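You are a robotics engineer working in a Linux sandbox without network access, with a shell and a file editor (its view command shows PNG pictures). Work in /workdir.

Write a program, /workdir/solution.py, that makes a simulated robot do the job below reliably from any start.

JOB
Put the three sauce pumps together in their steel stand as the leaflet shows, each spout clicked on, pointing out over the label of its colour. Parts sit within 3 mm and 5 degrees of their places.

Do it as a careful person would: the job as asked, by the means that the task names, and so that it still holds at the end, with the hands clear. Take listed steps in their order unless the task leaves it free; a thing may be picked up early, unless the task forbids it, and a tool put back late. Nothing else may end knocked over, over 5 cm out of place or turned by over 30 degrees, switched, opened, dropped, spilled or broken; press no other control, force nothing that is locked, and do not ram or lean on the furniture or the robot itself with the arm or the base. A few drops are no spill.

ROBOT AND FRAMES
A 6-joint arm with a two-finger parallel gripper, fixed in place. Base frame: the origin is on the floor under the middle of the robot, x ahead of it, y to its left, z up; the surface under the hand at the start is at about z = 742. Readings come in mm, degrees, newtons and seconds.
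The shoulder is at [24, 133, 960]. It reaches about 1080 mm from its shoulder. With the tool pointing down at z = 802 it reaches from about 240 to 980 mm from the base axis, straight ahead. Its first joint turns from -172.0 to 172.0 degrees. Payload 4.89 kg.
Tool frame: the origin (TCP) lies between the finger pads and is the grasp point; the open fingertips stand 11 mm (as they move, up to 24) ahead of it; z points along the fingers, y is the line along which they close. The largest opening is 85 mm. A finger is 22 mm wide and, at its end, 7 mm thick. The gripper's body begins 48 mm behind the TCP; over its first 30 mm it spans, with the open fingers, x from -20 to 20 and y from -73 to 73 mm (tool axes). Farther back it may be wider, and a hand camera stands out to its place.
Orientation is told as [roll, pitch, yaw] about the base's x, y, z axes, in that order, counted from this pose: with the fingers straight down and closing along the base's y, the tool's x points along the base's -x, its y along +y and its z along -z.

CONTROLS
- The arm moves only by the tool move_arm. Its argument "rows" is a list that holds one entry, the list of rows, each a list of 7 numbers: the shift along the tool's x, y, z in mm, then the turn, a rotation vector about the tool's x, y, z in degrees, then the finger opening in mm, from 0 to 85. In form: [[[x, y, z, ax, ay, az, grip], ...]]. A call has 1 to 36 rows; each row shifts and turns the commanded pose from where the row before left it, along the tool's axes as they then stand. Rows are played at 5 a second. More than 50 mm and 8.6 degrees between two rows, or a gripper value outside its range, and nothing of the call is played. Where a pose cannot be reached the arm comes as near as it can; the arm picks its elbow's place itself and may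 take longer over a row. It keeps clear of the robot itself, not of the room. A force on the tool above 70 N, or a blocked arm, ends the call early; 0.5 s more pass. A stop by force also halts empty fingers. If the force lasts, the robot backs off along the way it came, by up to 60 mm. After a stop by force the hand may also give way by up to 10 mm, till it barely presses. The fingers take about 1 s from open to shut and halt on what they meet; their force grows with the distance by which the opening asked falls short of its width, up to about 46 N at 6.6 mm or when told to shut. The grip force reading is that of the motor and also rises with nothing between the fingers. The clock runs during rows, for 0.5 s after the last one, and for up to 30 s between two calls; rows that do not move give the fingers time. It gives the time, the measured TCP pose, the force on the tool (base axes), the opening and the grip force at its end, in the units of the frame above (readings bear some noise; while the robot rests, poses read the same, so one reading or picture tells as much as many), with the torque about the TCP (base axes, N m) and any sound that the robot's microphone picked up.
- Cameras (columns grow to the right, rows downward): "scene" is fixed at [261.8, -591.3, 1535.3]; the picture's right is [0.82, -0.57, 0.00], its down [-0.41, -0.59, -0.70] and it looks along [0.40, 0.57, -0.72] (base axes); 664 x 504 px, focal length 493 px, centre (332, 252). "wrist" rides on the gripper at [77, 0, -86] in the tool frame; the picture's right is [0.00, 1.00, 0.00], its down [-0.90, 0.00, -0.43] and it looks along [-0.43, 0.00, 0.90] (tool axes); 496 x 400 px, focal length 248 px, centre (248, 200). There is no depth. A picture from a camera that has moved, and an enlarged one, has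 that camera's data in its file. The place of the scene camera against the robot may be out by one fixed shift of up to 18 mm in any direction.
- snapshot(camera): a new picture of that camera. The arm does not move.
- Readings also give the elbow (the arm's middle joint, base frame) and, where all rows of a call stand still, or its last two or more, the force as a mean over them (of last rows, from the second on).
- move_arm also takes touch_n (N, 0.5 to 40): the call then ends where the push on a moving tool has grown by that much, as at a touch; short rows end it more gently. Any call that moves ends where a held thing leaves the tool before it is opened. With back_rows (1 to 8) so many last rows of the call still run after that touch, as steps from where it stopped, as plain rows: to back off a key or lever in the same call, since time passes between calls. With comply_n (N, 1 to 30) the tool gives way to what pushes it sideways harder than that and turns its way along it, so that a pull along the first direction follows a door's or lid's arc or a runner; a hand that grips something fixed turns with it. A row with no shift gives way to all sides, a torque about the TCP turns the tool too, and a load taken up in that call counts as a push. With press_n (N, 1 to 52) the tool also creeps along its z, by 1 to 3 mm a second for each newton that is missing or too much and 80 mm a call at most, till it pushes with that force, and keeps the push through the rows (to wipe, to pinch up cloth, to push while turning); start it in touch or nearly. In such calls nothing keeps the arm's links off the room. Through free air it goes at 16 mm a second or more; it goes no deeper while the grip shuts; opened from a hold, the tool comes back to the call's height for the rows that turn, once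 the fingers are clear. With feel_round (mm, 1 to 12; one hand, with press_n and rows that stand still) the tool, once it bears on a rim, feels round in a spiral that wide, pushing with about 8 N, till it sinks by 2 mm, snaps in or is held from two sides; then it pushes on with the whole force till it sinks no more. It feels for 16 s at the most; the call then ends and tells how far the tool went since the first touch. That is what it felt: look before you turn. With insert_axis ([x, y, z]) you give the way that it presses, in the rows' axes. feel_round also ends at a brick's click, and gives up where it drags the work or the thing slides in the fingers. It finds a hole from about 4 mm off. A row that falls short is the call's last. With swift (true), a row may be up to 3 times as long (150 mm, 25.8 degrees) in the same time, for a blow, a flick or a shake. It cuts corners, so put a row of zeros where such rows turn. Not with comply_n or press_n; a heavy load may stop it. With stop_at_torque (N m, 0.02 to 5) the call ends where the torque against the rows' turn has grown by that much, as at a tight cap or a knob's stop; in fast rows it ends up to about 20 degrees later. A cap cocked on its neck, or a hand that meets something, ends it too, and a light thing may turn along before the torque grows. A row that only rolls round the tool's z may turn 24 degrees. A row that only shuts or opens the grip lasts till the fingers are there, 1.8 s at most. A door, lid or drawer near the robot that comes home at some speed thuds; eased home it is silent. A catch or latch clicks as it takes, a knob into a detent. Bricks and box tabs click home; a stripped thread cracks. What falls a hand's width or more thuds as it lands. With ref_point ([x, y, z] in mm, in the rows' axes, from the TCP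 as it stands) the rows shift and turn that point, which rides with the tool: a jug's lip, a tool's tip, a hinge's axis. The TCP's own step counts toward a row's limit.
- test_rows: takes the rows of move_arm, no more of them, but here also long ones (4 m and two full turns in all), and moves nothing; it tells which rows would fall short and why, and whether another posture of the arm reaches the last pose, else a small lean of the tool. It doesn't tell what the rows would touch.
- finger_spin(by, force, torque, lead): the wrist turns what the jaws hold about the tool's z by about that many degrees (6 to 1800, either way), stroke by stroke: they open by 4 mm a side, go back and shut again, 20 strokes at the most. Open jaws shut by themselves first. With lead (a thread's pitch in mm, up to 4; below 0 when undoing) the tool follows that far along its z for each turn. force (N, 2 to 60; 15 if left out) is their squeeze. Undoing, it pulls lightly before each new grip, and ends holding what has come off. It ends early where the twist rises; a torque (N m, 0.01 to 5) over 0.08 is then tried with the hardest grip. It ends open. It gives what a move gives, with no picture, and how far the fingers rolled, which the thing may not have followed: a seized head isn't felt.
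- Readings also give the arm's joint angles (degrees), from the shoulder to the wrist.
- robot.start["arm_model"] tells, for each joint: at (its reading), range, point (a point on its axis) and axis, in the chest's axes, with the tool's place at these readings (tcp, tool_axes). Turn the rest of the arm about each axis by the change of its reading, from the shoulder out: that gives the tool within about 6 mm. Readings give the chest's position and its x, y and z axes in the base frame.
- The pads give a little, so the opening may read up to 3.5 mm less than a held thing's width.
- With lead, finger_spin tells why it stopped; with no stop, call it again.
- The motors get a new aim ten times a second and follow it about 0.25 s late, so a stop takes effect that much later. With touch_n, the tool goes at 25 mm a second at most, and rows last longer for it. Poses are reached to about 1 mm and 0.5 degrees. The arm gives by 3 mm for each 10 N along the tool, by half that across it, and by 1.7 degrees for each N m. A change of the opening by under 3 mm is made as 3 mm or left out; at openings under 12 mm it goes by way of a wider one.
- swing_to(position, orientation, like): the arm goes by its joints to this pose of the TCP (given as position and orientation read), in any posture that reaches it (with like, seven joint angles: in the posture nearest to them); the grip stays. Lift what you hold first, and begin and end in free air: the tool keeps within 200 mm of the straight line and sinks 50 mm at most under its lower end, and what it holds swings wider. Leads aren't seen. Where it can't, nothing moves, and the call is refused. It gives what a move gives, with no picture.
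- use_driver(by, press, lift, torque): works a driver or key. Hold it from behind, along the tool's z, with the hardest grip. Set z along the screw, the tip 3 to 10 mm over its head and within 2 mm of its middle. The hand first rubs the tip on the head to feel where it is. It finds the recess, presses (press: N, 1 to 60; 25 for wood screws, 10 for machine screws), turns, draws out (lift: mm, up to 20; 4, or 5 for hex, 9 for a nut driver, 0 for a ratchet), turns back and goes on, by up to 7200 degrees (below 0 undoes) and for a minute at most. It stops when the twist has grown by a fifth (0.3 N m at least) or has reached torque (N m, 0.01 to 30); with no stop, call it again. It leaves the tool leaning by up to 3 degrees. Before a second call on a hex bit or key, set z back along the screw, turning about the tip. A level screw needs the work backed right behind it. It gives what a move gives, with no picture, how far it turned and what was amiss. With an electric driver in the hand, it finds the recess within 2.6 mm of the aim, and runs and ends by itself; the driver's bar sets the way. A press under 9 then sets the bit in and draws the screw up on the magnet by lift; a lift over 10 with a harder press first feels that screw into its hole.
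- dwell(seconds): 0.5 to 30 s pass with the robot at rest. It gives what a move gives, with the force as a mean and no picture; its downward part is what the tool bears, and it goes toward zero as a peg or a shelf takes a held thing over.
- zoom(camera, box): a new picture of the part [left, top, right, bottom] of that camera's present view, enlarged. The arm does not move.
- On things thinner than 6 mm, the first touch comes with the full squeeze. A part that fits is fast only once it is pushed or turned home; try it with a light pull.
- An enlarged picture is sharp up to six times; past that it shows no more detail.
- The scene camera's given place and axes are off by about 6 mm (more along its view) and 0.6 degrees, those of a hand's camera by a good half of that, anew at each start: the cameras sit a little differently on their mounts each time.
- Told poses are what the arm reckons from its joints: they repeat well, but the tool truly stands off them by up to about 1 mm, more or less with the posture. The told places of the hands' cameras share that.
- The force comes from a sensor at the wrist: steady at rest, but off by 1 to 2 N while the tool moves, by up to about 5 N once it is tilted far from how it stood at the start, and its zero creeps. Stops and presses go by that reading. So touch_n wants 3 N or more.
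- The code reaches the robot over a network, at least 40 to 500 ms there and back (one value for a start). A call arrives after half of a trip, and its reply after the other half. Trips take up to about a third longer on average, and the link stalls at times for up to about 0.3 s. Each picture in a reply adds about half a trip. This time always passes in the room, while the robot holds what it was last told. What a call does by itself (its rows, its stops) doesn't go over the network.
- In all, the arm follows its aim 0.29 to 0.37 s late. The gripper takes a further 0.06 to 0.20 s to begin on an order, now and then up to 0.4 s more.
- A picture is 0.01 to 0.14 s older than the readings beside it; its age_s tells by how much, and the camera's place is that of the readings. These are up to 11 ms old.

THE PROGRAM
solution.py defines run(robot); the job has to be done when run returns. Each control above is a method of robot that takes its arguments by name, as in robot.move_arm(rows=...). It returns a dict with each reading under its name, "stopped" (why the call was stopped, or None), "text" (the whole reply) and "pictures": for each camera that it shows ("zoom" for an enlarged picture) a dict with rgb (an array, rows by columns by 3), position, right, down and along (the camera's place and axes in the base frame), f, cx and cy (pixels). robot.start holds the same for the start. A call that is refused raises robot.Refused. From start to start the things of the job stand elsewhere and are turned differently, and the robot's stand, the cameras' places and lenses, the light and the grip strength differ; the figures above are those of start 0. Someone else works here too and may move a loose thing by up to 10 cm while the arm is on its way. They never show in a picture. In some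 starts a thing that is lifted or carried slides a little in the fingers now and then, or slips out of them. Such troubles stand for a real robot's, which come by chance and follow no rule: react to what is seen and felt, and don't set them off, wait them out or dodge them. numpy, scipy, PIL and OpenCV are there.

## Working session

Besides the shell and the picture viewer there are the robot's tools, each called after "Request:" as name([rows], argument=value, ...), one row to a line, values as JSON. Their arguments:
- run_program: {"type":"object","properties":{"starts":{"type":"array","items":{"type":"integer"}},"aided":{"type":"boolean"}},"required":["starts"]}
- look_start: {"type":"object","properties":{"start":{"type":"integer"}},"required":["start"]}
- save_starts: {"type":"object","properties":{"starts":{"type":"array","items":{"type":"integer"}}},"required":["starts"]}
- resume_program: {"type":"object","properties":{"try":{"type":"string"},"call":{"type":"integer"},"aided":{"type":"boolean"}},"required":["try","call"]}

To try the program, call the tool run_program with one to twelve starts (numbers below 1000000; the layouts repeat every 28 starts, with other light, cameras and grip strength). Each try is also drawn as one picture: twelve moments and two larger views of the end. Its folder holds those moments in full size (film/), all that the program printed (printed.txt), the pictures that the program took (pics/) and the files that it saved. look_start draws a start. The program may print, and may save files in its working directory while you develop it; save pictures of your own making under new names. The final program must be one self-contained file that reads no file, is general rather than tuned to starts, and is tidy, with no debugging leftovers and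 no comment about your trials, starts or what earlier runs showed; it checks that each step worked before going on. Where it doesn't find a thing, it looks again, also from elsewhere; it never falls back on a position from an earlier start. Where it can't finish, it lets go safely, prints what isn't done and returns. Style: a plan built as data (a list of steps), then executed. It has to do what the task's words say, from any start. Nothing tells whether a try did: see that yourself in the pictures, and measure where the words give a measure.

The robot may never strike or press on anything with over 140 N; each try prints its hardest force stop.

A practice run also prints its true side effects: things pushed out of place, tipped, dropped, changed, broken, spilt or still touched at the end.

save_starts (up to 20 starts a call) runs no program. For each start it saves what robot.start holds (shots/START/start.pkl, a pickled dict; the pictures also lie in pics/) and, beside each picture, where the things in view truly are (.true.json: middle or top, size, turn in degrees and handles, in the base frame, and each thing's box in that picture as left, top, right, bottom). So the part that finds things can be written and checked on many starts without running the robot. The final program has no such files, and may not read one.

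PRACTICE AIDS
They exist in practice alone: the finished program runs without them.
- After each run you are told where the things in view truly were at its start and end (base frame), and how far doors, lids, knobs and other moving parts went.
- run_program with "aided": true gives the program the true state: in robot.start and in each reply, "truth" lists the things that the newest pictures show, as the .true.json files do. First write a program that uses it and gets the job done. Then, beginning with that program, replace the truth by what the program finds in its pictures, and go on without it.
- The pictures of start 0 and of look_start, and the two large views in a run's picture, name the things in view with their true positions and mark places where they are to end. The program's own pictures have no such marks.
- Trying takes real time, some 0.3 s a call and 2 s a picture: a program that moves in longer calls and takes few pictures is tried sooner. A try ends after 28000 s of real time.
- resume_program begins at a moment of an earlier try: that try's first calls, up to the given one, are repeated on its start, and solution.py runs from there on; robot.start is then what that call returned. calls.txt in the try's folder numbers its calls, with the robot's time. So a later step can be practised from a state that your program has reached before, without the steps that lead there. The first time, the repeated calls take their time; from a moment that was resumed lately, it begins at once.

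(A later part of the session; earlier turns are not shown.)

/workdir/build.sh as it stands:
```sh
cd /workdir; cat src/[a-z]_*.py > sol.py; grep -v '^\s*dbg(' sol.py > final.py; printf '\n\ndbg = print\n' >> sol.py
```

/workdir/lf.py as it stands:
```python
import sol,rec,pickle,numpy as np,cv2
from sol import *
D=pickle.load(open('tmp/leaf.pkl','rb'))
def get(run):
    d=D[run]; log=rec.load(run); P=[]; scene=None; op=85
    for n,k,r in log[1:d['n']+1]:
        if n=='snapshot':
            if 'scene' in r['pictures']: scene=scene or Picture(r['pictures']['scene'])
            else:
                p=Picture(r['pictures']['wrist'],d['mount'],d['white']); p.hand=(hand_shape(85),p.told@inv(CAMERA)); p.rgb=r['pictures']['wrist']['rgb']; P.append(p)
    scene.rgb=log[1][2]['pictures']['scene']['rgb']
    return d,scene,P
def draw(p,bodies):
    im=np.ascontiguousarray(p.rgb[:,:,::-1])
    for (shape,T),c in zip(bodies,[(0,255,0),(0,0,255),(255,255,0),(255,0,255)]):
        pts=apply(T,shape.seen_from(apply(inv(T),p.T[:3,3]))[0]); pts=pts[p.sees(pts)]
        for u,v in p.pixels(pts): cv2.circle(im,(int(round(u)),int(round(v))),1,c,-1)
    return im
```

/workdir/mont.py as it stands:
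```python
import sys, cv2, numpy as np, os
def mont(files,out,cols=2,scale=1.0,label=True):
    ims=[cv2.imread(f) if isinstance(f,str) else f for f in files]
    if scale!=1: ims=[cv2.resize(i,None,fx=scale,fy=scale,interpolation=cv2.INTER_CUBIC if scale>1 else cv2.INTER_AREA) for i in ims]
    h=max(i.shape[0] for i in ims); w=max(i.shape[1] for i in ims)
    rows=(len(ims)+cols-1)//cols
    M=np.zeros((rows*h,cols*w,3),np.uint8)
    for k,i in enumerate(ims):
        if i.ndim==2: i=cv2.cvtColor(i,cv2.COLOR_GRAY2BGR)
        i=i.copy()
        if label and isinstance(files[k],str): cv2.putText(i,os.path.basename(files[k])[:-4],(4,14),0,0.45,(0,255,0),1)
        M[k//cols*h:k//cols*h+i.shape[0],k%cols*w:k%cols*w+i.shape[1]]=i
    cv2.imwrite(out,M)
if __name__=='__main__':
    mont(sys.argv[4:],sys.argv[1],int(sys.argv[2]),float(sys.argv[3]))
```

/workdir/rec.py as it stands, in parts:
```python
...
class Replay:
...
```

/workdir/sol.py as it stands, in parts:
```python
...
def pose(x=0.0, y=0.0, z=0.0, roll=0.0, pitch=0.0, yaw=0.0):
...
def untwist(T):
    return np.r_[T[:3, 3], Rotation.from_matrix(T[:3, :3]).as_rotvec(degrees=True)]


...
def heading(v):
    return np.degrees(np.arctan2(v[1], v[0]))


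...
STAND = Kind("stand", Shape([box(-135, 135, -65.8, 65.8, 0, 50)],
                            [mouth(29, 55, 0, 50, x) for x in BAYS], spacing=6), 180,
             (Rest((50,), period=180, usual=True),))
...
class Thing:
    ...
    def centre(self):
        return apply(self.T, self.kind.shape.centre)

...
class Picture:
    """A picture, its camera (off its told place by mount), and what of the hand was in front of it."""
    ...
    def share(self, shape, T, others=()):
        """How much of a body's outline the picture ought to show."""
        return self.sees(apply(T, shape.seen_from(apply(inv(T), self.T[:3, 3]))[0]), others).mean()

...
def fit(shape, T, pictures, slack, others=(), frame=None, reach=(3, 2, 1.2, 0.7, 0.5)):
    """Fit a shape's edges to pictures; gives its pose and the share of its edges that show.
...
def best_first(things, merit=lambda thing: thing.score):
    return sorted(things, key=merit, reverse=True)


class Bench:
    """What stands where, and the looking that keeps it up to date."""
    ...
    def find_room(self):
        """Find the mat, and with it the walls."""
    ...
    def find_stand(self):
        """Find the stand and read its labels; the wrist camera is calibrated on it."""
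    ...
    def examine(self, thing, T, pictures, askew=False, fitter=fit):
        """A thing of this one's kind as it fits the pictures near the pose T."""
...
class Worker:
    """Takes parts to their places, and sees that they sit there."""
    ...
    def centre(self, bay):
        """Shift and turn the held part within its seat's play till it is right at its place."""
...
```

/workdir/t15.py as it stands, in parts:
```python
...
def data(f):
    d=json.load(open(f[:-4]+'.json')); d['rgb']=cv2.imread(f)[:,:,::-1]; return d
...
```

Request:
run_program(starts=[133,147,149,150,151,152,153,154,155,156,157,158])

```text
start 133: the program ran to its end; ended at 714 s after 332 calls; force stops 0; side effects: none; picture: runs/050_start133/film.png
truly, at the start (base frame, mm): sauce pump stand middle [665.0, -50.0, 766.0], turned -90.0 degrees; sauce pot middle [788.0, 156.0, 786.0], turned -177.0 degrees; pump lid middle [492.0, -24.0, 753.0], turned -40.0 degrees; pump barrel middle [940.0, -417.0, 756.0], turned -101.0 degrees; pump plunger middle [713.0, -298.0, 798.0], turned -93.0 degrees; sauce pot middle [896.0, 265.0, 786.0], turned -92.0 degrees; pump lid middle [495.0, 270.0, 753.0], turned 94.0 degrees; pump barrel middle [798.0, 10.0, 796.0], turned -11.0 degrees; pump plunger middle [775.0, -301.0, 798.0], turned -93.0 degrees; sauce pot middle [780.0, 425.0, 786.0], turned 1.0 degrees; pump lid middle [739.0, 273.0, 755.0], turned -94.0 degrees; pump barrel middle [825.0, -50.0, 796.0], turned 113.0 degrees; pump plunger middle [837.0, -305.0, 798.0], turned -93.0 degrees; red spout middle [503.0, -144.0, 754.0], turned 30.0 degrees; yellow spout middle [436.0, -321.0, 754.0], turned -3.0 degrees; brown spout middle [625.0, -273.0,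 755.0], turned -89.0 degrees
truly, at the end (base frame, mm): sauce pump stand middle [665.0, -50.0, 766.0], turned -90.0 degrees; sauce pot middle [665.0, -136.0, 794.0], turned -90.0 degrees; pump lid middle [665.0, -50.0, 846.0], turned -90.0 degrees; pump barrel middle [643.0, -136.0, 819.0], turned -74.0 degrees; pump plunger middle [643.0, -50.0, 866.0], turned -75.0 degrees; sauce pot middle [665.0, 36.0, 794.0], turned -90.0 degrees; pump lid middle [664.0, -136.0, 846.0], turned -90.0 degrees; pump barrel middle [642.0, -50.0, 819.0], turned -14.0 degrees; pump plunger middle [642.0, -136.0, 866.0], turned -90.0 degrees; sauce pot middle [665.0, -50.0, 794.0], turned -90.0 degrees; pump lid middle [665.0, 35.0, 846.0], turned -90.0 degrees; pump barrel middle [643.0, 35.0, 819.0], turned 128.0 degrees; pump plunger middle [643.0, 35.0, 866.0], turned -76.0 degrees; red spout middle [621.0, 36.0, 922.0], turned -90.0 degrees; yellow spout middle [621.0, -50.0, 922.0], turned -92.0 degrees; brown spout middle [620.0, -136.0, 922.0], turned -90.0 degrees
Trouble (fit the barrel of pump 3): the barrel isn't to be made out in the fingers.
SEARCH barrel [569. 424. 756.] 0.54 (array([568., 424., 756.]), 86, 0.62, False)
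All three pumps are together.
 243

start 147: the program ran to its end; ended at 644 s after 304 calls; force stops 0; side effects: none; picture: runs/050_start147/film.png
truly, at the start (base frame, mm): sauce pump stand middle [630.0, 42.0, 766.0], turned -87.0 degrees; sauce pot middle [884.0, 295.0, 786.0], turned -174.0 degrees; pump lid middle [564.0, 271.0, 755.0], turned -19.0 degrees; pump barrel middle [910.0, -401.0, 794.0], turned -164.0 degrees; pump plunger middle [688.0, -313.0, 798.0], turned -81.0 degrees; sauce pot middle [728.0, 282.0, 786.0], turned 128.0 degrees; pump lid middle [808.0, 430.0, 755.0], turned -47.0 degrees; pump barrel middle [791.0, -15.0, 796.0], turned -142.0 degrees; pump plunger middle [750.0, -304.0, 798.0], turned -81.0 degrees; sauce pot middle [667.0, 518.0, 785.0], turned -93.0 degrees; pump lid middle [560.0, 396.0, 755.0], turned -105.0 degrees; pump barrel middle [837.0, -81.0, 796.0], turned 99.0 degrees; pump plunger middle [811.0, -294.0, 798.0], turned -81.0 degrees; red spout middle [541.0, -162.0, 754.0], turned 24.0 degrees; yellow spout middle [737.0, -130.0, 755.0], turned 180.0 degrees; brown spout middle [561.0, -294.0, 755.0], turned -53.0 degrees
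truly, at the end (base frame, mm): sauce pump stand middle [630.0, 42.0, 766.0], turned -87.0 degrees; sauce pot middle [634.0, -44.0, 794.0], turned 92.0 degrees; pump lid middle [634.0, -44.0, 846.0], turned -87.0 degrees; pump barrel middle [611.0, -45.0, 819.0], turned -146.0 degrees; pump plunger middle [611.0, -45.0, 866.0], turned -57.0 degrees; sauce pot middle [626.0, 128.0, 794.0], turned 92.0 degrees; pump lid middle [626.0, 128.0, 846.0], turned -88.0 degrees; pump barrel middle [607.0, 41.0, 819.0], turned -139.0 degrees; pump plunger middle [607.0, 41.0, 866.0], turned -73.0 degrees; sauce pot middle [630.0, 42.0, 794.0], turned -87.0 degrees; pump lid middle [630.0, 42.0, 846.0], turned -87.0 degrees; pump barrel middle [603.0, 127.0, 819.0], turned 116.0 degrees; pump plunger middle [604.0, 127.0, 867.0], turned -58.0 degrees; red spout middle [581.0, 126.0, 922.0], turned -87.0 degrees; yellow spout middle [585.0, 40.0, 922.0], turned -87.0 degrees; brown spout middle [589.0, -46.0, 922.0], turned -87.0 degrees
Trouble (fit the lid of pump 2): the lid slipped out of the fingers.
SEARCH lid [520. 424. 754.] 0.75 (array([520., 424., 755.]), 1, 0.76, False)
All three pumps are together.
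 242

start 149: the program ran to its end; ended at 613 s after 293 calls; force stops 0; side effects: none; picture: runs/050_start149/film.png
truly, at the start (base frame, mm): sauce pump stand middle [411.0, -434.0, 766.0], turned 31.0 degrees; sauce pot middle [718.0, -403.0, 786.0], turned -98.0 degrees; pump lid middle [597.0, -316.0, 755.0], turned -150.0 degrees; pump barrel middle [486.0, -601.0, 796.0], turned 89.0 degrees; pump plunger middle [291.0, -717.0, 798.0], turned -125.0 degrees; sauce pot middle [799.0, -307.0, 786.0], turned 38.0 degrees; pump lid middle [687.0, -221.0, 755.0], turned -77.0 degrees; pump barrel middle [531.0, -530.0, 796.0], turned -140.0 degrees; pump plunger middle [342.0, -753.0, 798.0], turned -125.0 degrees; sauce pot middle [886.0, -219.0, 786.0], turned -56.0 degrees; pump lid middle [800.0, -135.0, 755.0], turned -110.0 degrees; pump barrel middle [539.0, -651.0, 796.0], turned -53.0 degrees; pump plunger middle [393.0, -789.0, 798.0], turned -125.0 degrees; red spout middle [104.0, -588.0, 754.0], turned 145.0 degrees; yellow spout middle [208.0, -623.0, 755.0], turned 2.0 degrees; brown spout middle [204.0, -508.0, 754.0], turned -126.0 degrees
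truly, at the end (base frame, mm): sauce pump stand middle [411.0, -434.0, 766.0], turned 31.0 degrees; sauce pot middle [337.0, -478.0, 794.0], turned -149.0 degrees; pump lid middle [411.0, -434.0, 846.0], turned 31.0 degrees; pump barrel middle [496.0, -409.0, 819.0], turned 93.0 degrees; pump plunger middle [496.0, -409.0, 866.0], turned -106.0 degrees; sauce pot middle [485.0, -391.0, 794.0], turned 31.0 degrees; pump lid middle [337.0, -478.0, 846.0], turned 31.0 degrees; pump barrel middle [422.0, -452.0, 819.0], turned -136.0 degrees; pump plunger middle [422.0, -452.0, 866.0], turned -119.0 degrees; sauce pot middle [412.0, -434.0, 794.0], turned -149.0 degrees; pump lid middle [485.0, -390.0, 846.0], turned 31.0 degrees; pump barrel middle [348.0, -497.0, 819.0], turned -67.0 degrees; pump plunger middle [349.0, -497.0, 866.0], turned -133.0 degrees; red spout middle [360.0, -516.0, 922.0], turned 31.0 degrees; yellow spout middle [434.0, -472.0, 922.0], turned 30.0 degrees; brown spout middle [508.0, -428.0, 922.0], turned 30.0 degrees
All three pumps are together.
 237

start 150: the program ran to its end; ended at 718 s after 327 calls; force stops 0; side effects: none; picture: runs/050_start150/film.png
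truly, at the start (base frame, mm): sauce pump stand middle [688.0, -32.0, 766.0], turned -81.0 degrees; sauce pot middle [781.0, 169.0, 786.0], turned -92.0 degrees; pump lid middle [500.0, 126.0, 753.0], turned -84.0 degrees; pump barrel middle [843.0, 48.0, 796.0], turned 161.0 degrees; pump plunger middle [709.0, -348.0, 798.0], turned -97.0 degrees; sauce pot middle [848.0, 262.0, 786.0], turned -73.0 degrees; pump lid middle [508.0, 221.0, 754.0], turned -104.0 degrees; pump barrel middle [829.0, -143.0, 796.0], turned -38.0 degrees; pump plunger middle [770.0, -356.0, 798.0], turned -97.0 degrees; sauce pot middle [748.0, 368.0, 786.0], turned 98.0 degrees; pump lid middle [577.0, 401.0, 755.0], turned 58.0 degrees; pump barrel middle [836.0, -21.0, 796.0], turned 60.0 degrees; pump plunger middle [832.0, -363.0, 798.0], turned -97.0 degrees; red spout middle [980.0, -356.0, 754.0], turned 54.0 degrees; yellow spout middle [527.0, -293.0, 754.0], turned 24.0 degrees; brown spout middle [508.0, -3.0, 754.0], turned -180.0 degrees
truly, at the end (base frame, mm): sauce pump stand middle [688.0, -32.0, 766.0], turned -81.0 degrees; sauce pot middle [702.0, -117.0, 794.0], turned -81.0 degrees; pump lid middle [675.0, 52.0, 846.0], turned -80.0 degrees; pump barrel middle [680.0, -121.0, 819.0], turned 152.0 degrees; pump plunger middle [680.0, -121.0, 866.0], turned -82.0 degrees; sauce pot middle [688.0, -32.0, 794.0], turned -80.0 degrees; pump lid middle [688.0, -33.0, 846.0], turned -80.0 degrees; pump barrel middle [653.0, 49.0, 819.0], turned -28.0 degrees; pump plunger middle [653.0, 49.0, 866.0], turned -66.0 degrees; sauce pot middle [675.0, 52.0, 794.0], turned 100.0 degrees; pump lid middle [701.0, -117.0, 846.0], turned -80.0 degrees; pump barrel middle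 [666.0, -36.0, 819.0], turned 93.0 degrees; pump plunger middle [666.0, -36.0, 867.0], turned -81.0 degrees; red spout middle [631.0, 45.0, 922.0], turned -80.0 degrees; yellow spout middle [644.0, -40.0, 922.0], turned -81.0 degrees; brown spout middle [658.0, -125.0, 922.0], turned -81.0 degrees
MOVED pot 0.19
Trouble (fit the lid of pump 3): the lid slipped out of the fingers.
SEARCH lid [571. 377. 754.] 0.85 (array([571., 377., 755.]), 0, 0.81, False)
All three pumps are together.
 242

start 151: the program ran to its end; ended at 605 s after 283 calls; force stops 0; side effects: none; picture: runs/050_start151/film.png
truly, at the start (base frame, mm): sauce pump stand middle [615.0, -50.0, 766.0], turned -90.0 degrees; sauce pot middle [686.0, 139.0, 786.0], turned -87.0 degrees; pump lid middle [458.0, 164.0, 754.0], turned 56.0 degrees; pump barrel middle [748.0, -264.0, 796.0], turned 68.0 degrees; pump plunger middle [614.0, -361.0, 798.0], turned -93.0 degrees; sauce pot middle [788.0, 234.0, 786.0], turned -70.0 degrees; pump lid middle [763.0, -6.0, 755.0], turned -112.0 degrees; pump barrel middle [825.0, -392.0, 796.0], turned 30.0 degrees; pump plunger middle [676.0, -364.0, 798.0], turned -93.0 degrees; sauce pot middle [739.0, 432.0, 786.0], turned 58.0 degrees; pump lid middle [613.0, 286.0, 755.0], turned -154.0 degrees; pump barrel middle [887.0, -319.0, 794.0], turned 17.0 degrees; pump plunger middle [738.0, -367.0, 798.0], turned -93.0 degrees; red spout middle [482.0, -68.0, 754.0], turned 6.0 degrees; yellow spout middle [443.0, -208.0, 754.0], turned -86.0 degrees; brown spout middle [768.0, -118.0, 755.0], turned -127.0 degrees
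truly, at the end (base frame, mm): sauce pump stand middle [615.0, -50.0, 766.0], turned -90.0 degrees; sauce pot middle [614.0, -137.0, 794.0], turned -90.0 degrees; pump lid middle [614.0, -136.0, 846.0], turned -90.0 degrees; pump barrel middle [590.0, 36.0, 819.0], turned 84.0 degrees; pump plunger middle [591.0, -50.0, 866.0], turned -74.0 degrees; sauce pot middle [613.0, 36.0, 794.0], turned -90.0 degrees; pump lid middle [613.0, 35.0, 846.0], turned -90.0 degrees; pump barrel middle [591.0, -50.0, 819.0], turned 46.0 degrees; pump plunger middle [592.0, -136.0, 866.0], turned -74.0 degrees; sauce pot middle [614.0, -50.0, 794.0], turned 90.0 degrees; pump lid middle [613.0, -50.0, 846.0], turned -90.0 degrees; pump barrel middle [592.0, -136.0, 819.0], turned -15.0 degrees; pump plunger middle [590.0, 36.0, 866.0], turned -75.0 degrees; red spout middle [568.0, 36.0, 922.0], turned -90.0 degrees; yellow spout middle [569.0, -50.0, 922.0], turned -89.0 degrees; brown spout middle [570.0, -137.0, 922.0], turned -89.0 degrees
All three pumps are together.
 238

start 152: the program ran to its end; ended at 669 s after 332 calls; force stops 0; side effects: none; picture: runs/050_start152/film.png
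truly, at the start (base frame, mm): sauce pump stand middle [618.0, -91.0, 766.0], turned -89.0 degrees; sauce pot middle [445.0, -24.0, 785.0], turned -29.0 degrees; pump lid middle [554.0, 111.0, 755.0], turned -82.0 degrees; pump barrel middle [487.0, -150.0, 794.0], turned 9.0 degrees; pump plunger middle [652.0, -377.0, 798.0], turned -92.0 degrees; sauce pot middle [769.0, 228.0, 786.0], turned -13.0 degrees; pump lid middle [587.0, 208.0, 755.0], turned -81.0 degrees; pump barrel middle [809.0, -451.0, 796.0], turned -44.0 degrees; pump plunger middle [714.0, -378.0, 798.0], turned -92.0 degrees; sauce pot middle [772.0, 402.0, 785.0], turned 76.0 degrees; pump lid middle [564.0, 355.0, 755.0], turned 10.0 degrees; pump barrel middle [744.0, -48.0, 796.0], turned -178.0 degrees; pump plunger middle [776.0, -380.0, 798.0], turned -92.0 degrees; red spout middle [527.0, -395.0, 755.0], turned 81.0 degrees; yellow spout middle [760.0, -160.0, 755.0], turned 76.0 degrees; brown spout middle [339.0, -213.0, 754.0], turned -109.0 degrees
truly, at the end (base frame, mm): sauce pump stand middle [618.0, -91.0, 766.0], turned -89.0 degrees; sauce pot middle [619.0, -178.0, 794.0], turned -89.0 degrees; pump lid middle [619.0, -178.0, 846.0], turned -89.0 degrees; pump barrel middle [595.0, -92.0, 819.0], turned 24.0 degrees; pump plunger middle [595.0, -91.0, 866.0], turned -89.0 degrees; sauce pot middle [618.0, -91.0, 794.0], turned -89.0 degrees; pump lid middle [616.0, -6.0, 846.0], turned -89.0 degrees; pump barrel middle [597.0, -177.0, 819.0], turned -28.0 degrees; pump plunger middle [597.0, -178.0, 866.0], turned -74.0 degrees; sauce pot middle [616.0, -5.0, 794.0], turned 91.0 degrees; pump lid middle [617.0, -92.0, 846.0], turned -89.0 degrees; pump barrel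 middle [594.0, -6.0, 819.0], turned -178.0 degrees; pump plunger middle [594.0, -6.0, 867.0], turned -74.0 degrees; red spout middle [572.0, -6.0, 922.0], turned -89.0 degrees; yellow spout middle [573.0, -92.0, 922.0], turned -89.0 degrees; brown spout middle [575.0, -178.0, 922.0], turned -88.0 degrees
MOVED pot 0.18
Trouble (fit the spout of pump 3): the brown spout slipped out of the fingers.
SEARCH brown spout [ 329. -227.  755.] 0.68 (array([ 329., -227.,  755.]), 1, 0.72, False)
All three pumps are together.
 246

start 153: the program ran to its end; ended at 667 s after 348 calls; force stops 0; side effects: none; picture: runs/050_start153/film.png
truly, at the start (base frame, mm): sauce pump stand middle [441.0, -86.0, 766.0], turned -176.0 degrees; sauce pot middle [693.0, -63.0, 786.0], turned 172.0 degrees; pump lid middle [570.0, 127.0, 755.0], turned 110.0 degrees; pump barrel middle [650.0, -213.0, 796.0], turned -149.0 degrees; pump plunger middle [598.0, -401.0, 798.0], turned -89.0 degrees; sauce pot middle [744.0, 228.0, 786.0], turned -119.0 degrees; pump lid middle [358.0, 127.0, 753.0], turned 75.0 degrees; pump barrel middle [568.0, -253.0, 796.0], turned -74.0 degrees; pump plunger middle [660.0, -400.0, 798.0], turned -89.0 degrees; sauce pot middle [729.0, 348.0, 786.0], turned 114.0 degrees; pump lid middle [422.0, 251.0, 754.0], turned -107.0 degrees; pump barrel middle [621.0, 7.0, 796.0], turned 174.0 degrees; pump plunger middle [722.0, -398.0, 798.0], turned -89.0 degrees; red spout middle [508.0, -348.0, 755.0], turned -97.0 degrees; yellow spout middle [467.0, -415.0, 755.0], turned -91.0 degrees; brown spout middle [492.0, -227.0, 755.0], turned -30.0 degrees
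truly, at the end (base frame, mm): sauce pump stand middle [441.0, -86.0, 766.0], turned -176.0 degrees; sauce pot middle [356.0, -91.0, 793.0], turned -177.0 degrees; pump lid middle [355.0, -91.0, 845.0], turned -177.0 degrees; pump barrel middle [440.0, -62.0, 818.0], turned -143.0 degrees; pump plunger middle [354.0, -69.0, 865.0], turned -83.0 degrees; sauce pot middle [527.0, -80.0, 794.0], turned -176.0 degrees; pump lid middle [441.0, -85.0, 845.0], turned -177.0 degrees; pump barrel middle [526.0, -57.0, 819.0], turned -70.0 degrees; pump plunger middle [526.0, -57.0, 866.0], turned -86.0 degrees; sauce pot middle [441.0, -85.0, 794.0], turned 3.0 degrees; pump lid middle [527.0, -79.0, 846.0], turned -176.0 degrees; pump barrel middle [355.0, -69.0, 818.0], turned 143.0 degrees; pump plunger middle [440.0, -62.0, 866.0], turned -72.0 degrees; red spout middle [524.0, -34.0, 922.0], turned -176.0 degrees; yellow spout middle [438.0, -40.0, 921.0], turned -176.0 degrees; brown spout middle [352.0, -46.0, 920.0], turned -176.0 degrees
All three pumps are together.
 241

start 154: the program ran to its end; ended at 703 s after 363 calls; force stops 0; side effects: none; picture: runs/050_start154/film.png
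truly, at the start (base frame, mm): sauce pump stand middle [547.0, -8.0, 766.0], turned -11.0 degrees; sauce pot middle [726.0, 162.0, 786.0], turned -142.0 degrees; pump lid middle [528.0, 140.0, 755.0], turned -106.0 degrees; pump barrel middle [817.0, -403.0, 796.0], turned -93.0 degrees; pump plunger middle [646.0, -309.0, 798.0], turned -91.0 degrees; sauce pot middle [899.0, 234.0, 785.0], turned 67.0 degrees; pump lid middle [580.0, 241.0, 755.0], turned -87.0 degrees; pump barrel middle [748.0, -26.0, 796.0], turned 90.0 degrees; pump plunger middle [708.0, -310.0, 798.0], turned -91.0 degrees; sauce pot middle [723.0, 448.0, 786.0], turned -49.0 degrees; pump lid middle [564.0, 359.0, 755.0], turned 96.0 degrees; pump barrel middle [851.0, -337.0, 794.0], turned -130.0 degrees; pump plunger middle [770.0, -311.0, 798.0], turned -91.0 degrees; red spout middle [444.0, -218.0, 754.0], turned -129.0 degrees; yellow spout middle [527.0, -313.0, 755.0], turned -91.0 degrees; brown spout middle [670.0, -148.0, 755.0], turned -121.0 degrees
truly, at the end (base frame, mm): sauce pump stand middle [547.0, -8.0, 766.0], turned -11.0 degrees; sauce pot middle [631.0, -25.0, 794.0], turned -11.0 degrees; pump lid middle [630.0, -25.0, 846.0], turned -11.0 degrees; pump barrel middle [542.0, -31.0, 818.0], turned -89.0 degrees; pump plunger middle [626.0, -46.0, 866.0], turned -56.0 degrees; sauce pot middle [547.0, -9.0, 794.0], turned -11.0 degrees; pump lid middle [546.0, -8.0, 845.0], turned -11.0 degrees; pump barrel middle [458.0, -15.0, 818.0], turned 81.0 degrees; pump plunger middle [457.0, -15.0, 865.0], turned -87.0 degrees; sauce pot middle [462.0, 7.0, 793.0], turned 169.0 degrees; pump lid middle [462.0, 7.0, 845.0], turned -11.0 degrees; pump barrel middle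 [626.0, -46.0, 819.0], turned -126.0 degrees; pump plunger middle [542.0, -31.0, 866.0], turned -86.0 degrees; red spout middle [453.0, -38.0, 920.0], turned -11.0 degrees; yellow spout middle [538.0, -53.0, 921.0], turned -11.0 degrees; brown spout middle [622.0, -68.0, 922.0], turned -10.0 degrees
Trouble (find the stand and read its labels): the stand isn't to be made out.
Trouble (find the stand and read its labels): the stand isn't to be made out.
MOVED barrel 0.28
MOVED barrel 0.18
SEARCH barrel [ 852. -337.  795.] 0.77 (array([ 851., -337.,  796.]), 0, 0.77, False)
All three pumps are together.
 282

start 155: the program ran to its end; ended at 673 s after 328 calls; force stops 0; side effects: none; picture: runs/050_start155/film.png
truly, at the start (base frame, mm): sauce pump stand middle [623.0, -97.0, 766.0], turned -95.0 degrees; sauce pot middle [727.0, 112.0, 786.0], turned -85.0 degrees; pump lid middle [509.0, 151.0, 755.0], turned 172.0 degrees; pump barrel middle [454.0, -250.0, 794.0], turned -167.0 degrees; pump plunger middle [654.0, -387.0, 798.0], turned -88.0 degrees; sauce pot middle [755.0, -2.0, 786.0], turned 1.0 degrees; pump lid middle [650.0, 196.0, 755.0], turned -95.0 degrees; pump barrel middle [906.0, -386.0, 794.0], turned -2.0 degrees; pump plunger middle [716.0, -384.0, 798.0], turned -88.0 degrees; sauce pot middle [782.0, 240.0, 786.0], turned 150.0 degrees; pump lid middle [449.0, 374.0, 753.0], turned -175.0 degrees; pump barrel middle [792.0, -104.0, 796.0], turned 137.0 degrees; pump plunger middle [778.0, -382.0, 798.0], turned -88.0 degrees; red spout middle [550.0, -339.0, 755.0], turned -131.0 degrees; yellow spout middle [440.0, -137.0, 754.0], turned 7.0 degrees; brown spout middle [768.0, -209.0, 755.0], turned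 149.0 degrees
truly, at the end (base frame, mm): sauce pump stand middle [623.0, -97.0, 766.0], turned -95.0 degrees; sauce pot middle [622.0, -97.0, 794.0], turned -95.0 degrees; pump lid middle [622.0, -97.0, 846.0], turned -95.0 degrees; pump barrel middle [607.0, -10.0, 819.0], turned -138.0 degrees; pump plunger middle [600.0, -96.0, 866.0], turned -79.0 degrees; sauce pot middle [615.0, -183.0, 794.0], turned 85.0 degrees; pump lid middle [629.0, -12.0, 846.0], turned -95.0 degrees; pump barrel middle [593.0, -181.0, 819.0], turned -50.0 degrees; pump plunger middle [593.0, -181.0, 866.0], turned -71.0 degrees; sauce pot middle [630.0, -11.0, 794.0], turned 85.0 degrees; pump lid middle [615.0, -183.0, 846.0], turned -95.0 degrees; pump barrel middle [599.0, -95.0, 819.0], turned 145.0 degrees; pump plunger middle [607.0, -10.0, 867.0], turned -80.0 degrees; red spout middle [586.0, -8.0, 922.0], turned -95.0 degrees; yellow spout middle [578.0, -94.0, 922.0], turned -95.0 degrees; brown spout middle [571.0, -180.0, 922.0], turned -95.0 degrees
SEARCH pot [804.  22. 786.] 0.9 (array([804.,  22., 786.]), 0, 0.91, False)
Trouble (fit the barrel of pump 3): the barrel slipped out of the fingers.
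SEARCH barrel [ 906. -387.  795.] 0.78 (array([ 906., -387.,  795.]), 0, 0.79, False)
All three pumps are together.
 244

start 156: the program ran to its end; ended at 846 s after 390 calls; force stops 0; side effects: none; picture: runs/050_start156/film.png
truly, at the start (base frame, mm): sauce pump stand middle [610.0, 1.0, 766.0], turned -178.0 degrees; sauce pot middle [810.0, 18.0, 786.0], turned 6.0 degrees; pump lid middle [592.0, 169.0, 755.0], turned -85.0 degrees; pump barrel middle [683.0, -121.0, 796.0], turned -164.0 degrees; pump plunger middle [700.0, -321.0, 798.0], turned -98.0 degrees; sauce pot middle [877.0, 252.0, 786.0], turned 3.0 degrees; pump lid middle [751.0, 261.0, 755.0], turned -70.0 degrees; pump barrel middle [470.0, -134.0, 794.0], turned -118.0 degrees; pump plunger middle [762.0, -329.0, 798.0], turned -98.0 degrees; sauce pot middle [741.0, 394.0, 786.0], turned 64.0 degrees; pump lid middle [499.0, 370.0, 753.0], turned 161.0 degrees; pump barrel middle [901.0, -353.0, 794.0], turned -83.0 degrees; pump plunger middle [823.0, -337.0, 798.0], turned -98.0 degrees; red spout middle [593.0, -280.0, 755.0], turned -100.0 degrees; yellow spout middle [486.0, -253.0, 754.0], turned -71.0 degrees; brown spout middle [795.0, -109.0, 755.0], turned 180.0 degrees
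truly, at the end (base frame, mm): sauce pump stand middle [610.0, 1.0, 766.0], turned -178.0 degrees; sauce pot middle [524.0, -2.0, 793.0], turned -177.0 degrees; pump lid middle [695.0, 5.0, 846.0], turned -178.0 degrees; pump barrel middle [608.0, 24.0, 818.0], turned -148.0 degrees; pump plunger middle [695.0, 27.0, 866.0], turned -56.0 degrees; sauce pot middle [610.0, 2.0, 794.0], turned -178.0 degrees; pump lid middle [609.0, 3.0, 845.0], turned -178.0 degrees; pump barrel middle [695.0, 27.0, 819.0], turned -99.0 degrees; pump plunger middle [608.0, 24.0, 866.0], turned -73.0 degrees; sauce pot middle [696.0, 5.0, 794.0], turned 2.0 degrees; pump lid middle [524.0, -2.0, 845.0], turned -178.0 degrees; pump barrel middle [522.0, 20.0, 818.0], turned -46.0 degrees; pump plunger middle [522.0, 21.0, 865.0], turned -72.0 degrees; red spout middle [694.0, 49.0, 922.0], turned -178.0 degrees; yellow spout middle [607.0, 47.0, 921.0], turned -178.0 degrees; brown spout middle [520.0, 43.0, 920.0], turned -176.0 degrees
Trouble (find the stand and read its labels): the stand isn't to be made out.
Trouble (fit the barrel of pump 3): the barrel slipped out of the fingers.
SEARCH barrel [ 900. -352.  796.] 0.74 (array([ 900., -352.,  796.]), 0, 0.87, False)
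Trouble (fit the plunger of pump 1): the plunger slipped out of the fingers.
SEARCH plunger [ 700. -321.  798.] 0.5 (array([ 700., -321.,  801.]), 1, 0.62, True)
SEARCH yellow spout [ 424. -255.  755.] 0.71 (array([ 425., -255.,  755.]), 0, 0.8, False)
All three pumps are together.
 246

start 157: the program ran to its end; ended at 551 s after 282 calls; force stops 0; side effects: none; picture: runs/050_start157/film.png
truly, at the start (base frame, mm): sauce pump stand middle [472.0, 87.0, 766.0], turned -32.0 degrees; sauce pot middle [694.0, 151.0, 786.0], turned -17.0 degrees; pump lid middle [560.0, 264.0, 755.0], turned -89.0 degrees; pump barrel middle [704.0, 35.0, 796.0], turned 26.0 degrees; pump plunger middle [624.0, -201.0, 798.0], turned -90.0 degrees; sauce pot middle [761.0, 394.0, 786.0], turned 79.0 degrees; pump lid middle [551.0, 369.0, 755.0], turned -100.0 degrees; pump barrel middle [809.0, -270.0, 794.0], turned 69.0 degrees; pump plunger middle [686.0, -201.0, 798.0], turned -90.0 degrees; sauce pot middle [719.0, 530.0, 786.0], turned 60.0 degrees; pump lid middle [538.0, 516.0, 755.0], turned -146.0 degrees; pump barrel middle [578.0, -75.0, 796.0], turned 86.0 degrees; pump plunger middle [748.0, -201.0, 798.0], turned -90.0 degrees; red spout middle [412.0, -139.0, 754.0], turned -71.0 degrees; yellow spout middle [471.0, -230.0, 756.0], turned 73.0 degrees; brown spout middle [503.0, -149.0, 755.0], turned 180.0 degrees
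truly, at the end (base frame, mm): sauce pump stand middle [472.0, 87.0, 766.0], turned -32.0 degrees; sauce pot middle [544.0, 42.0, 794.0], turned -31.0 degrees; pump lid middle [397.0, 132.0, 845.0], turned -32.0 degrees; pump barrel middle [459.0, 68.0, 818.0], turned 22.0 degrees; pump plunger middle [385.0, 113.0, 865.0], turned -61.0 degrees; sauce pot middle [471.0, 86.0, 794.0], turned 148.0 degrees; pump lid middle [471.0, 87.0, 845.0], turned -32.0 degrees; pump barrel middle [385.0, 113.0, 818.0], turned 98.0 degrees; pump plunger middle [459.0, 69.0, 866.0], turned -75.0 degrees; sauce pot middle [398.0, 132.0, 793.0], turned 148.0 degrees; pump lid middle [543.0, 42.0, 846.0], turned -31.0 degrees; pump barrel middle [532.0, 23.0, 819.0], turned 98.0 degrees; pump plunger middle [532.0, 24.0, 866.0], turned -77.0 degrees; red spout middle [374.0, 95.0, 920.0], turned -32.0 degrees; yellow spout middle [448.0, 50.0, 921.0], turned -30.0 degrees; brown spout middle [520.0, 5.0, 922.0], turned -32.0 degrees
All three pumps are together.
 238

start 158: the program ran to its end; ended at 775 s after 324 calls; force stops 0; side effects: none; picture: runs/050_start158/film.png
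truly, at the start (base frame, mm): sauce pump stand middle [465.0, -501.0, 766.0], turned -132.0 degrees; sauce pot middle [644.0, -505.0, 786.0], turned 141.0 degrees; pump lid middle [566.0, -287.0, 755.0], turned 71.0 degrees; pump barrel middle [559.0, -598.0, 796.0], turned 41.0 degrees; pump plunger middle [284.0, -727.0, 798.0], turned -130.0 degrees; sauce pot middle [753.0, -387.0, 786.0], turned -153.0 degrees; pump lid middle [675.0, -222.0, 755.0], turned -152.0 degrees; pump barrel middle [511.0, -644.0, 796.0], turned -49.0 degrees; pump plunger middle [332.0, -767.0, 798.0], turned -130.0 degrees; sauce pot middle [900.0, -217.0, 786.0], turned 53.0 degrees; pump lid middle [801.0, -87.0, 754.0], turned 169.0 degrees; pump barrel middle [363.0, -360.0, 794.0], turned 91.0 degrees; pump plunger middle [379.0, -807.0, 798.0], turned -130.0 degrees; red spout middle [231.0, -567.0, 756.0], turned 41.0 degrees; yellow spout middle [213.0, -659.0, 755.0], turned 57.0 degrees; brown spout middle [262.0, -478.0, 754.0], turned -94.0 degrees
truly, at the end (base frame, mm): sauce pump stand middle [465.0, -501.0, 766.0], turned -132.0 degrees; sauce pot middle [407.0, -565.0, 794.0], turned -132.0 degrees; pump lid middle [464.0, -501.0, 846.0], turned -132.0 degrees; pump barrel middle [448.0, -486.0, 819.0], turned 77.0 degrees; pump plunger middle [390.0, -550.0, 866.0], turned -116.0 degrees; sauce pot middle [522.0, -436.0, 794.0], turned -132.0 degrees; pump lid middle [522.0, -435.0, 846.0], turned -132.0 degrees; pump barrel middle [390.0, -550.0, 819.0], turned -61.0 degrees; pump plunger middle [448.0, -486.0, 866.0], turned -116.0 degrees; sauce pot middle [464.0, -501.0, 794.0], turned 48.0 degrees; pump lid middle [406.0, -564.0, 846.0], turned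 -132.0 degrees; pump barrel middle [505.0, -421.0, 819.0], turned 107.0 degrees; pump plunger middle [505.0, -421.0, 867.0], turned -117.0 degrees; red spout middle [488.0, -406.0, 922.0], turned -132.0 degrees; yellow spout middle [431.0, -471.0, 922.0], turned -132.0 degrees; brown spout middle [374.0, -535.0, 922.0], turned -132.0 degrees
SEARCH lid [752. -43. 754.] 0.82 (array([752., -43., 754.]), 0, 0.73, False)
SHORT lid 3.3
All three pumps are together.
 242
```

```bash
cd /workdir; sh build.sh; cp final.py tmp/final_050.py; cp -r src tmp/src_050; for r in 154 156; do grep -E "^   stand|Trouble|leaflet" runs/050_start$r/out.txt | head -8 | cut -c1-150; done; grep -hE "^   stand" runs/04[489]*/out.txt runs/050*/out.txt | cut -c9-20 | tr '\n' '|'; grep -B8 -A6 "made out in the fingers" runs/050_start133/out.txt | cut -c1-170
```

```text
   stand 0.4 0.27 3 [ 1.6  0.2 -3.  -0.1  0.3  0. ]
Trouble (find the stand and read its labels): the stand isn't to be made out.
   stand 0.37 0.37 3 [ 0.6  0.3 -9.5 -0.1  0.5  0.2]
Trouble (find the stand and read its labels): the stand isn't to be made out.
   stand 0.33 0.77 4 [ 3.   2.9 -8.1  0.3  0.1 -0.1]
   leaflet [179.9 -56.3  -0.    0.   -0.   -0.4]
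   stand 0.6 0.47 4 [-2.1  1.4  5.1  0.4 -0.1  0.1]
Trouble (find the stand and read its labels): the stand isn't to be made out.
   stand 0.47 0.76 4 [ 2.3 -2.5  3.   0.5  0.1 -0.2]
   leaflet [174.4 -40.3   0.   -0.    0.    0. ]
Trouble (fit the barrel of pump 3): the barrel slipped out of the fingers.
Trouble (fit the plunger of pump 1): the plunger slipped out of the fingers.
   round 0.1 [-0.3 -1.5 -0.   0.   0.   0.5]Trouble (fit the spout of pump 2): the yellow spout isn't between the fingers.
 0.53 0.7 4 | 0.53 0.8 4 | 0.56 0.77 4| 0.29 0.8 4 | 0.27 0.78 4| 0.61 0.75 4| 0.48 0.79 4| 0.48 0.72 4| 0.55 0.7 4 | 0.28 0.79 4| 0.64 0.72 4| 0.37 0.7 4 | 0.67 0.8 4 | 0.34 0.76 4| 0.57 0.78 4| 0.61 0.8 4 | 0.44 0.74 4| 0.41 0.78 4| 0.52 0.78 4| 0.36 0.8 4 | 0.36 0.71 4| 0.31 0.8 4 | 0.4 0.78 4 | 0.45 0.81 4| 0.29 0.78 4| 0.32 0.81 4| 0.53 0.8 4 | 0.36 0.76 4| 0.26 0.7 4 | 0.62 0.76 4| 0.63 0.82 4| 0.6 0.72 4 | 0.34 0.67 4| 0.54 0.77 4| 0.4 0.79 4 | 0.35 0.68 4| 0.4 0.77 4 | 0.47 0.81 4| 0.57 0.73 4| 0.54 0.78 4| 0.59 0.8 4 | 0.4 0.27 3 | 0.37 0.37 3| 0.33 0.77 4| 0.5 0.8 4 [| 0.6 0.47 4 | 0.47 0.76 4| 0.64 0.76 4| 0.47 0.79 4|STOPOVER barrel 87 86
   hand 0.7 [-0.8  0.3  1.4  0.  -0.6  0.2]
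   look barrel 0.7 [ 0.3  1.1  2.6 -0.2 -0.2  0. ]
   barrel [575. 421. 757.] lean 62
   round 0.74 [ 0.3 -0.1 -0.2 -0.  -0.3  0. ]   grip 35.7 [ 0.1 -0.3 -0.6  0.2  0.2 -0.1] [ 0.7 -1.1  0.6]
SLID barrel 0.35 [-1.2  0.2 -0.9 -0.1  9.1  0.1]
   support stand 0.81 [-0.6  0.5 -0. ];   support lid 0.89 [-0.1 -0.2 -0.1]; off 9.1
SLID barrel 0.3 [ 0.3  0.1 -2.2 -0.2 11.  -0.8]
Trouble (fit the barrel of pump 3): the barrel isn't to be made out in the fingers.
SEARCH barrel [569. 424. 756.] 0.54 (array([568., 424., 756.]), 86, 0.62, False)
   look barrel 0.79 [ 0.3  0.4  2.4  0.1 -0.1 -0. ]
   barrel [571. 423. 756.] lean 62
   round 0.81 [ 0.1 -0.1 -0.2  0.  -0.1 -0. ]   grip 35.7 [-0.1  0.2  0.2  0.4  0.  -0.1] [ 0.7 -0.9  0.4]
SLID barrel 0.83 [ -0.8  -0.2   1.6  -0.3 -13.5   2.1]
   support stand 0.84 [ 0.1 -0.1  0. ];   support lid 0.85 [0.1 0.1 0. ]; off 14.0
```

```bash
cd /workdir; cat > t47.py <<'E'
import sys,sol,rec,numpy as np,io,contextlib,time
from sol import *
from mont import mont
from lf import draw
oi=Picture.__init__
def init(s,data,*a,**k): oi(s,data,*a,**k); s.rgb=data['rgb']
Picture.__init__=init
run=sys.argv[1]; truth=pose(*map(float,sys.argv[2:4]),741,yaw=float(sys.argv[4]))
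r=rec.Replay(run); w=Worker(r); b=w.bench
b.find_room()
of=Bench.flat_fits
def ff(s,*a,**k):
    f=of(s,*a,**k); print('  fits',[(*np.round(t.centre[:2]).astype(int).tolist(),round(heading(t.T[:,0])),round(float(t.score),2)) for t in best_first(f)[:5]])
    print('  true',round(s.examine(s.stand,truth,s.overview).score,2)); return f
Bench.flat_fits=ff
ims=[]
for k in range(3):
    try: b.find_stand(); ok=True
    except Trouble as e: ok=False; print(e)
    print(np.round(b.stand.centre),heading(b.stand.T[:,0]))
    if k==0: ims=[draw(p,[b.stand.body,(STAND.shape,truth)]) for p in b.overview if p.share(STAND.shape,truth)>0.3]
    if ok: break
mont(ims[:6],'tmp/a.png',3,label=False)
E
python t47.py runs/050_start156 610 1 -178; python t47.py runs/050_start154 547 -8 -11
```

```text
  fits [(614, -3, 2, 0.6), (614, -14, 2, 0.41), (442, -6, 0, 0.24), (805, 5, 3, 0.24), (785, 5, 3, 0.23)]
  true 0.53
   stand 0.6 0.47 4 [-2.1  1.4  5.1  0.4 -0.1  0.1]
the stand isn't to be made out
[614.  -3. 767.] 2.0785878310097856
  fits [(614, -3, 2, 0.47), (442, -9, 2, 0.4), (614, -14, 2, 0.35), (442, 2, 2, 0.29), (492, -337, 90, 0.27)]
  true 0.31
   stand 0.47 0.76 4 [ 2.3 -2.5  3.   0.5  0.1 -0.2]
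[610.   1. 766.] -177.71608522753877
  fits [(897, -114, 90, 0.4), (546, -10, 169, 0.39), (544, -18, 170, 0.25), (377, 22, 169, 0.22), (706, -40, 170, 0.18)]
  true 0.34
   stand 0.4 0.27 3 [ 1.6  0.2 -3.  -0.1  0.3  0. ]
the stand isn't to be made out
[ 897. -114.  766.] 89.62779659797137
  fits [(893, -89, 90, 0.37), (547, -10, 169, 0.3), (893, 78, 90, 0.28), (544, -16, 170, 0.26), (386, 22, 168, 0.25)]
  true 0.32
   stand 0.37 0.37 3 [ 0.6  0.3 -9.5 -0.1  0.5  0.2]
the stand isn't to be made out
[893. -89. 766.] 89.7409990508889
  fits [(546, -11, 170, 0.33), (548, -3, 167, 0.23), (709, -40, 170, 0.17), (335, -94, 90, 0.15), (335, 69, 90, 0.14)]
  true 0.32
   stand 0.33 0.77 4 [ 3.   2.9 -8.1  0.3  0.1 -0.1]
[547.  -8. 766.] -10.509777097945683
```

View /workdir/tmp/a.png

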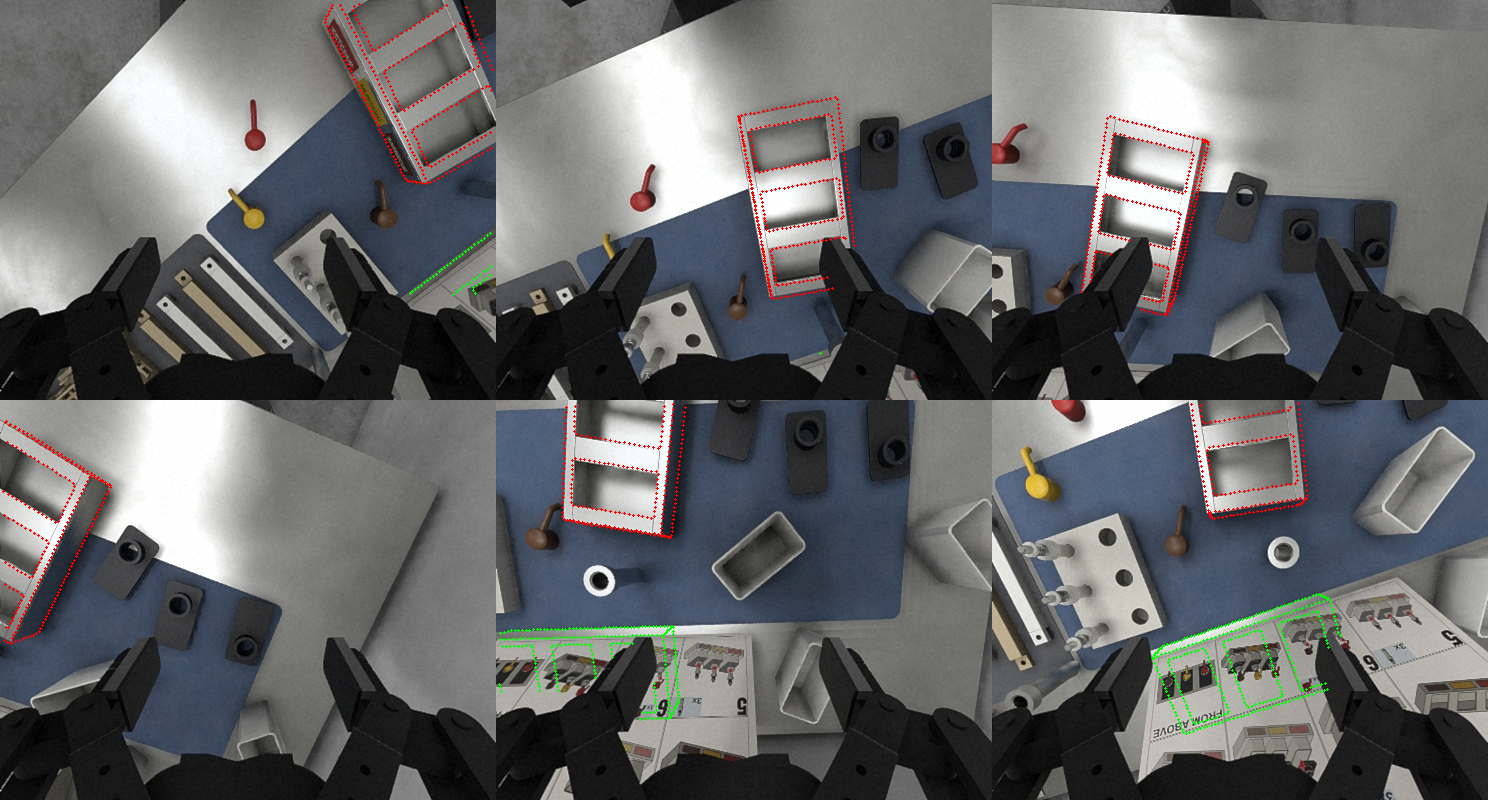

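```bash
cd /workdir; cat > t48.py <<'E'
import sys,sol,rec,numpy as np,io,contextlib,time,pickle
from sol import *
from mont import mont
from lf import draw
oi=Picture.__init__
def init(s,data,*a,**k): oi(s,data,*a,**k); s.rgb=data['rgb']
Picture.__init__=init
r=rec.Replay('runs/050_start156'); w=Worker(r); b=w.bench
b.find_room(); C=[]
oc=sol.calibrate
def cal(p,T): C.append((p,T)); return oc(p,T)
sol.calibrate=cal
for k in range(2):
    with contextlib.suppress(Trouble): b.find_stand()
P,T0=C[0]; mount=w.arm.mount
ims=[]
for p in P:
    p.T=p.told@mount; T,s=fit(STAND.shape,b.stand.T,[p],[2,2,.1,.1,.1,1]); print(round(s,2),np.round(untwist(inv(b.stand.T)@T),1)); ims.append(draw(p,[b.stand.body]))
mont(ims,'tmp/a.png',2,label=False)
for dx in (-4,0,4):
  for dy in (-3,0,3):
    m,T,s=oc(P,T0@pose(dx,dy)); print(dx,dy,np.round(untwist(m),1),np.round(T[:3,3],1),round(s,2))
E
python t48.py
```

```text
   stand 0.6 0.47 4 [-2.1  1.4  5.1  0.4 -0.1  0.1]
   stand 0.47 0.76 4 [ 2.3 -2.5  3.   0.5  0.1 -0.2]
0.67 [ 0.2 -0.1  0.  -0.   0.  -0.1]
0.79 [ 0.1 -0.   0.   0.   0.   0. ]
0.75 [-0.  -0.1  0.  -0.   0.   0.1]
0.8 [-0.2  0.1 -0.   0.   0.   0. ]
-4 -3 [ 2.3 -2.4  3.   0.5  0.1 -0.2] [610.6   0.9 741. ] 0.76
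-4 0 [ 2.3 -2.4  3.   0.5  0.1 -0.2] [610.6   0.9 741. ] 0.76
-4 3 [ 2.3 -2.4  3.   0.5  0.1 -0.2] [610.6   0.9 741. ] 0.76
0 -3 [ 2.3 -2.4  3.   0.5  0.1 -0.2] [610.6   0.9 741. ] 0.76
0 0 [-2.1  1.4  5.1  0.4 -0.1  0.1] [605.1   6.6 741. ] 0.47
0 3 [ 2.3 -2.4  3.   0.5  0.1 -0.1] [610.6   0.9 741. ] 0.76
4 -3 [ 2.3 -2.4  3.   0.5  0.1 -0.1] [610.6   0.9 741. ] 0.76
4 0 [ 2.3 -2.4  3.   0.5  0.1 -0.2] [610.6   0.9 741. ] 0.76
4 3 [ 2.3 -2.4  3.   0.5  0.1 -0.1] [610.6   0.9 741. ] 0.76
```

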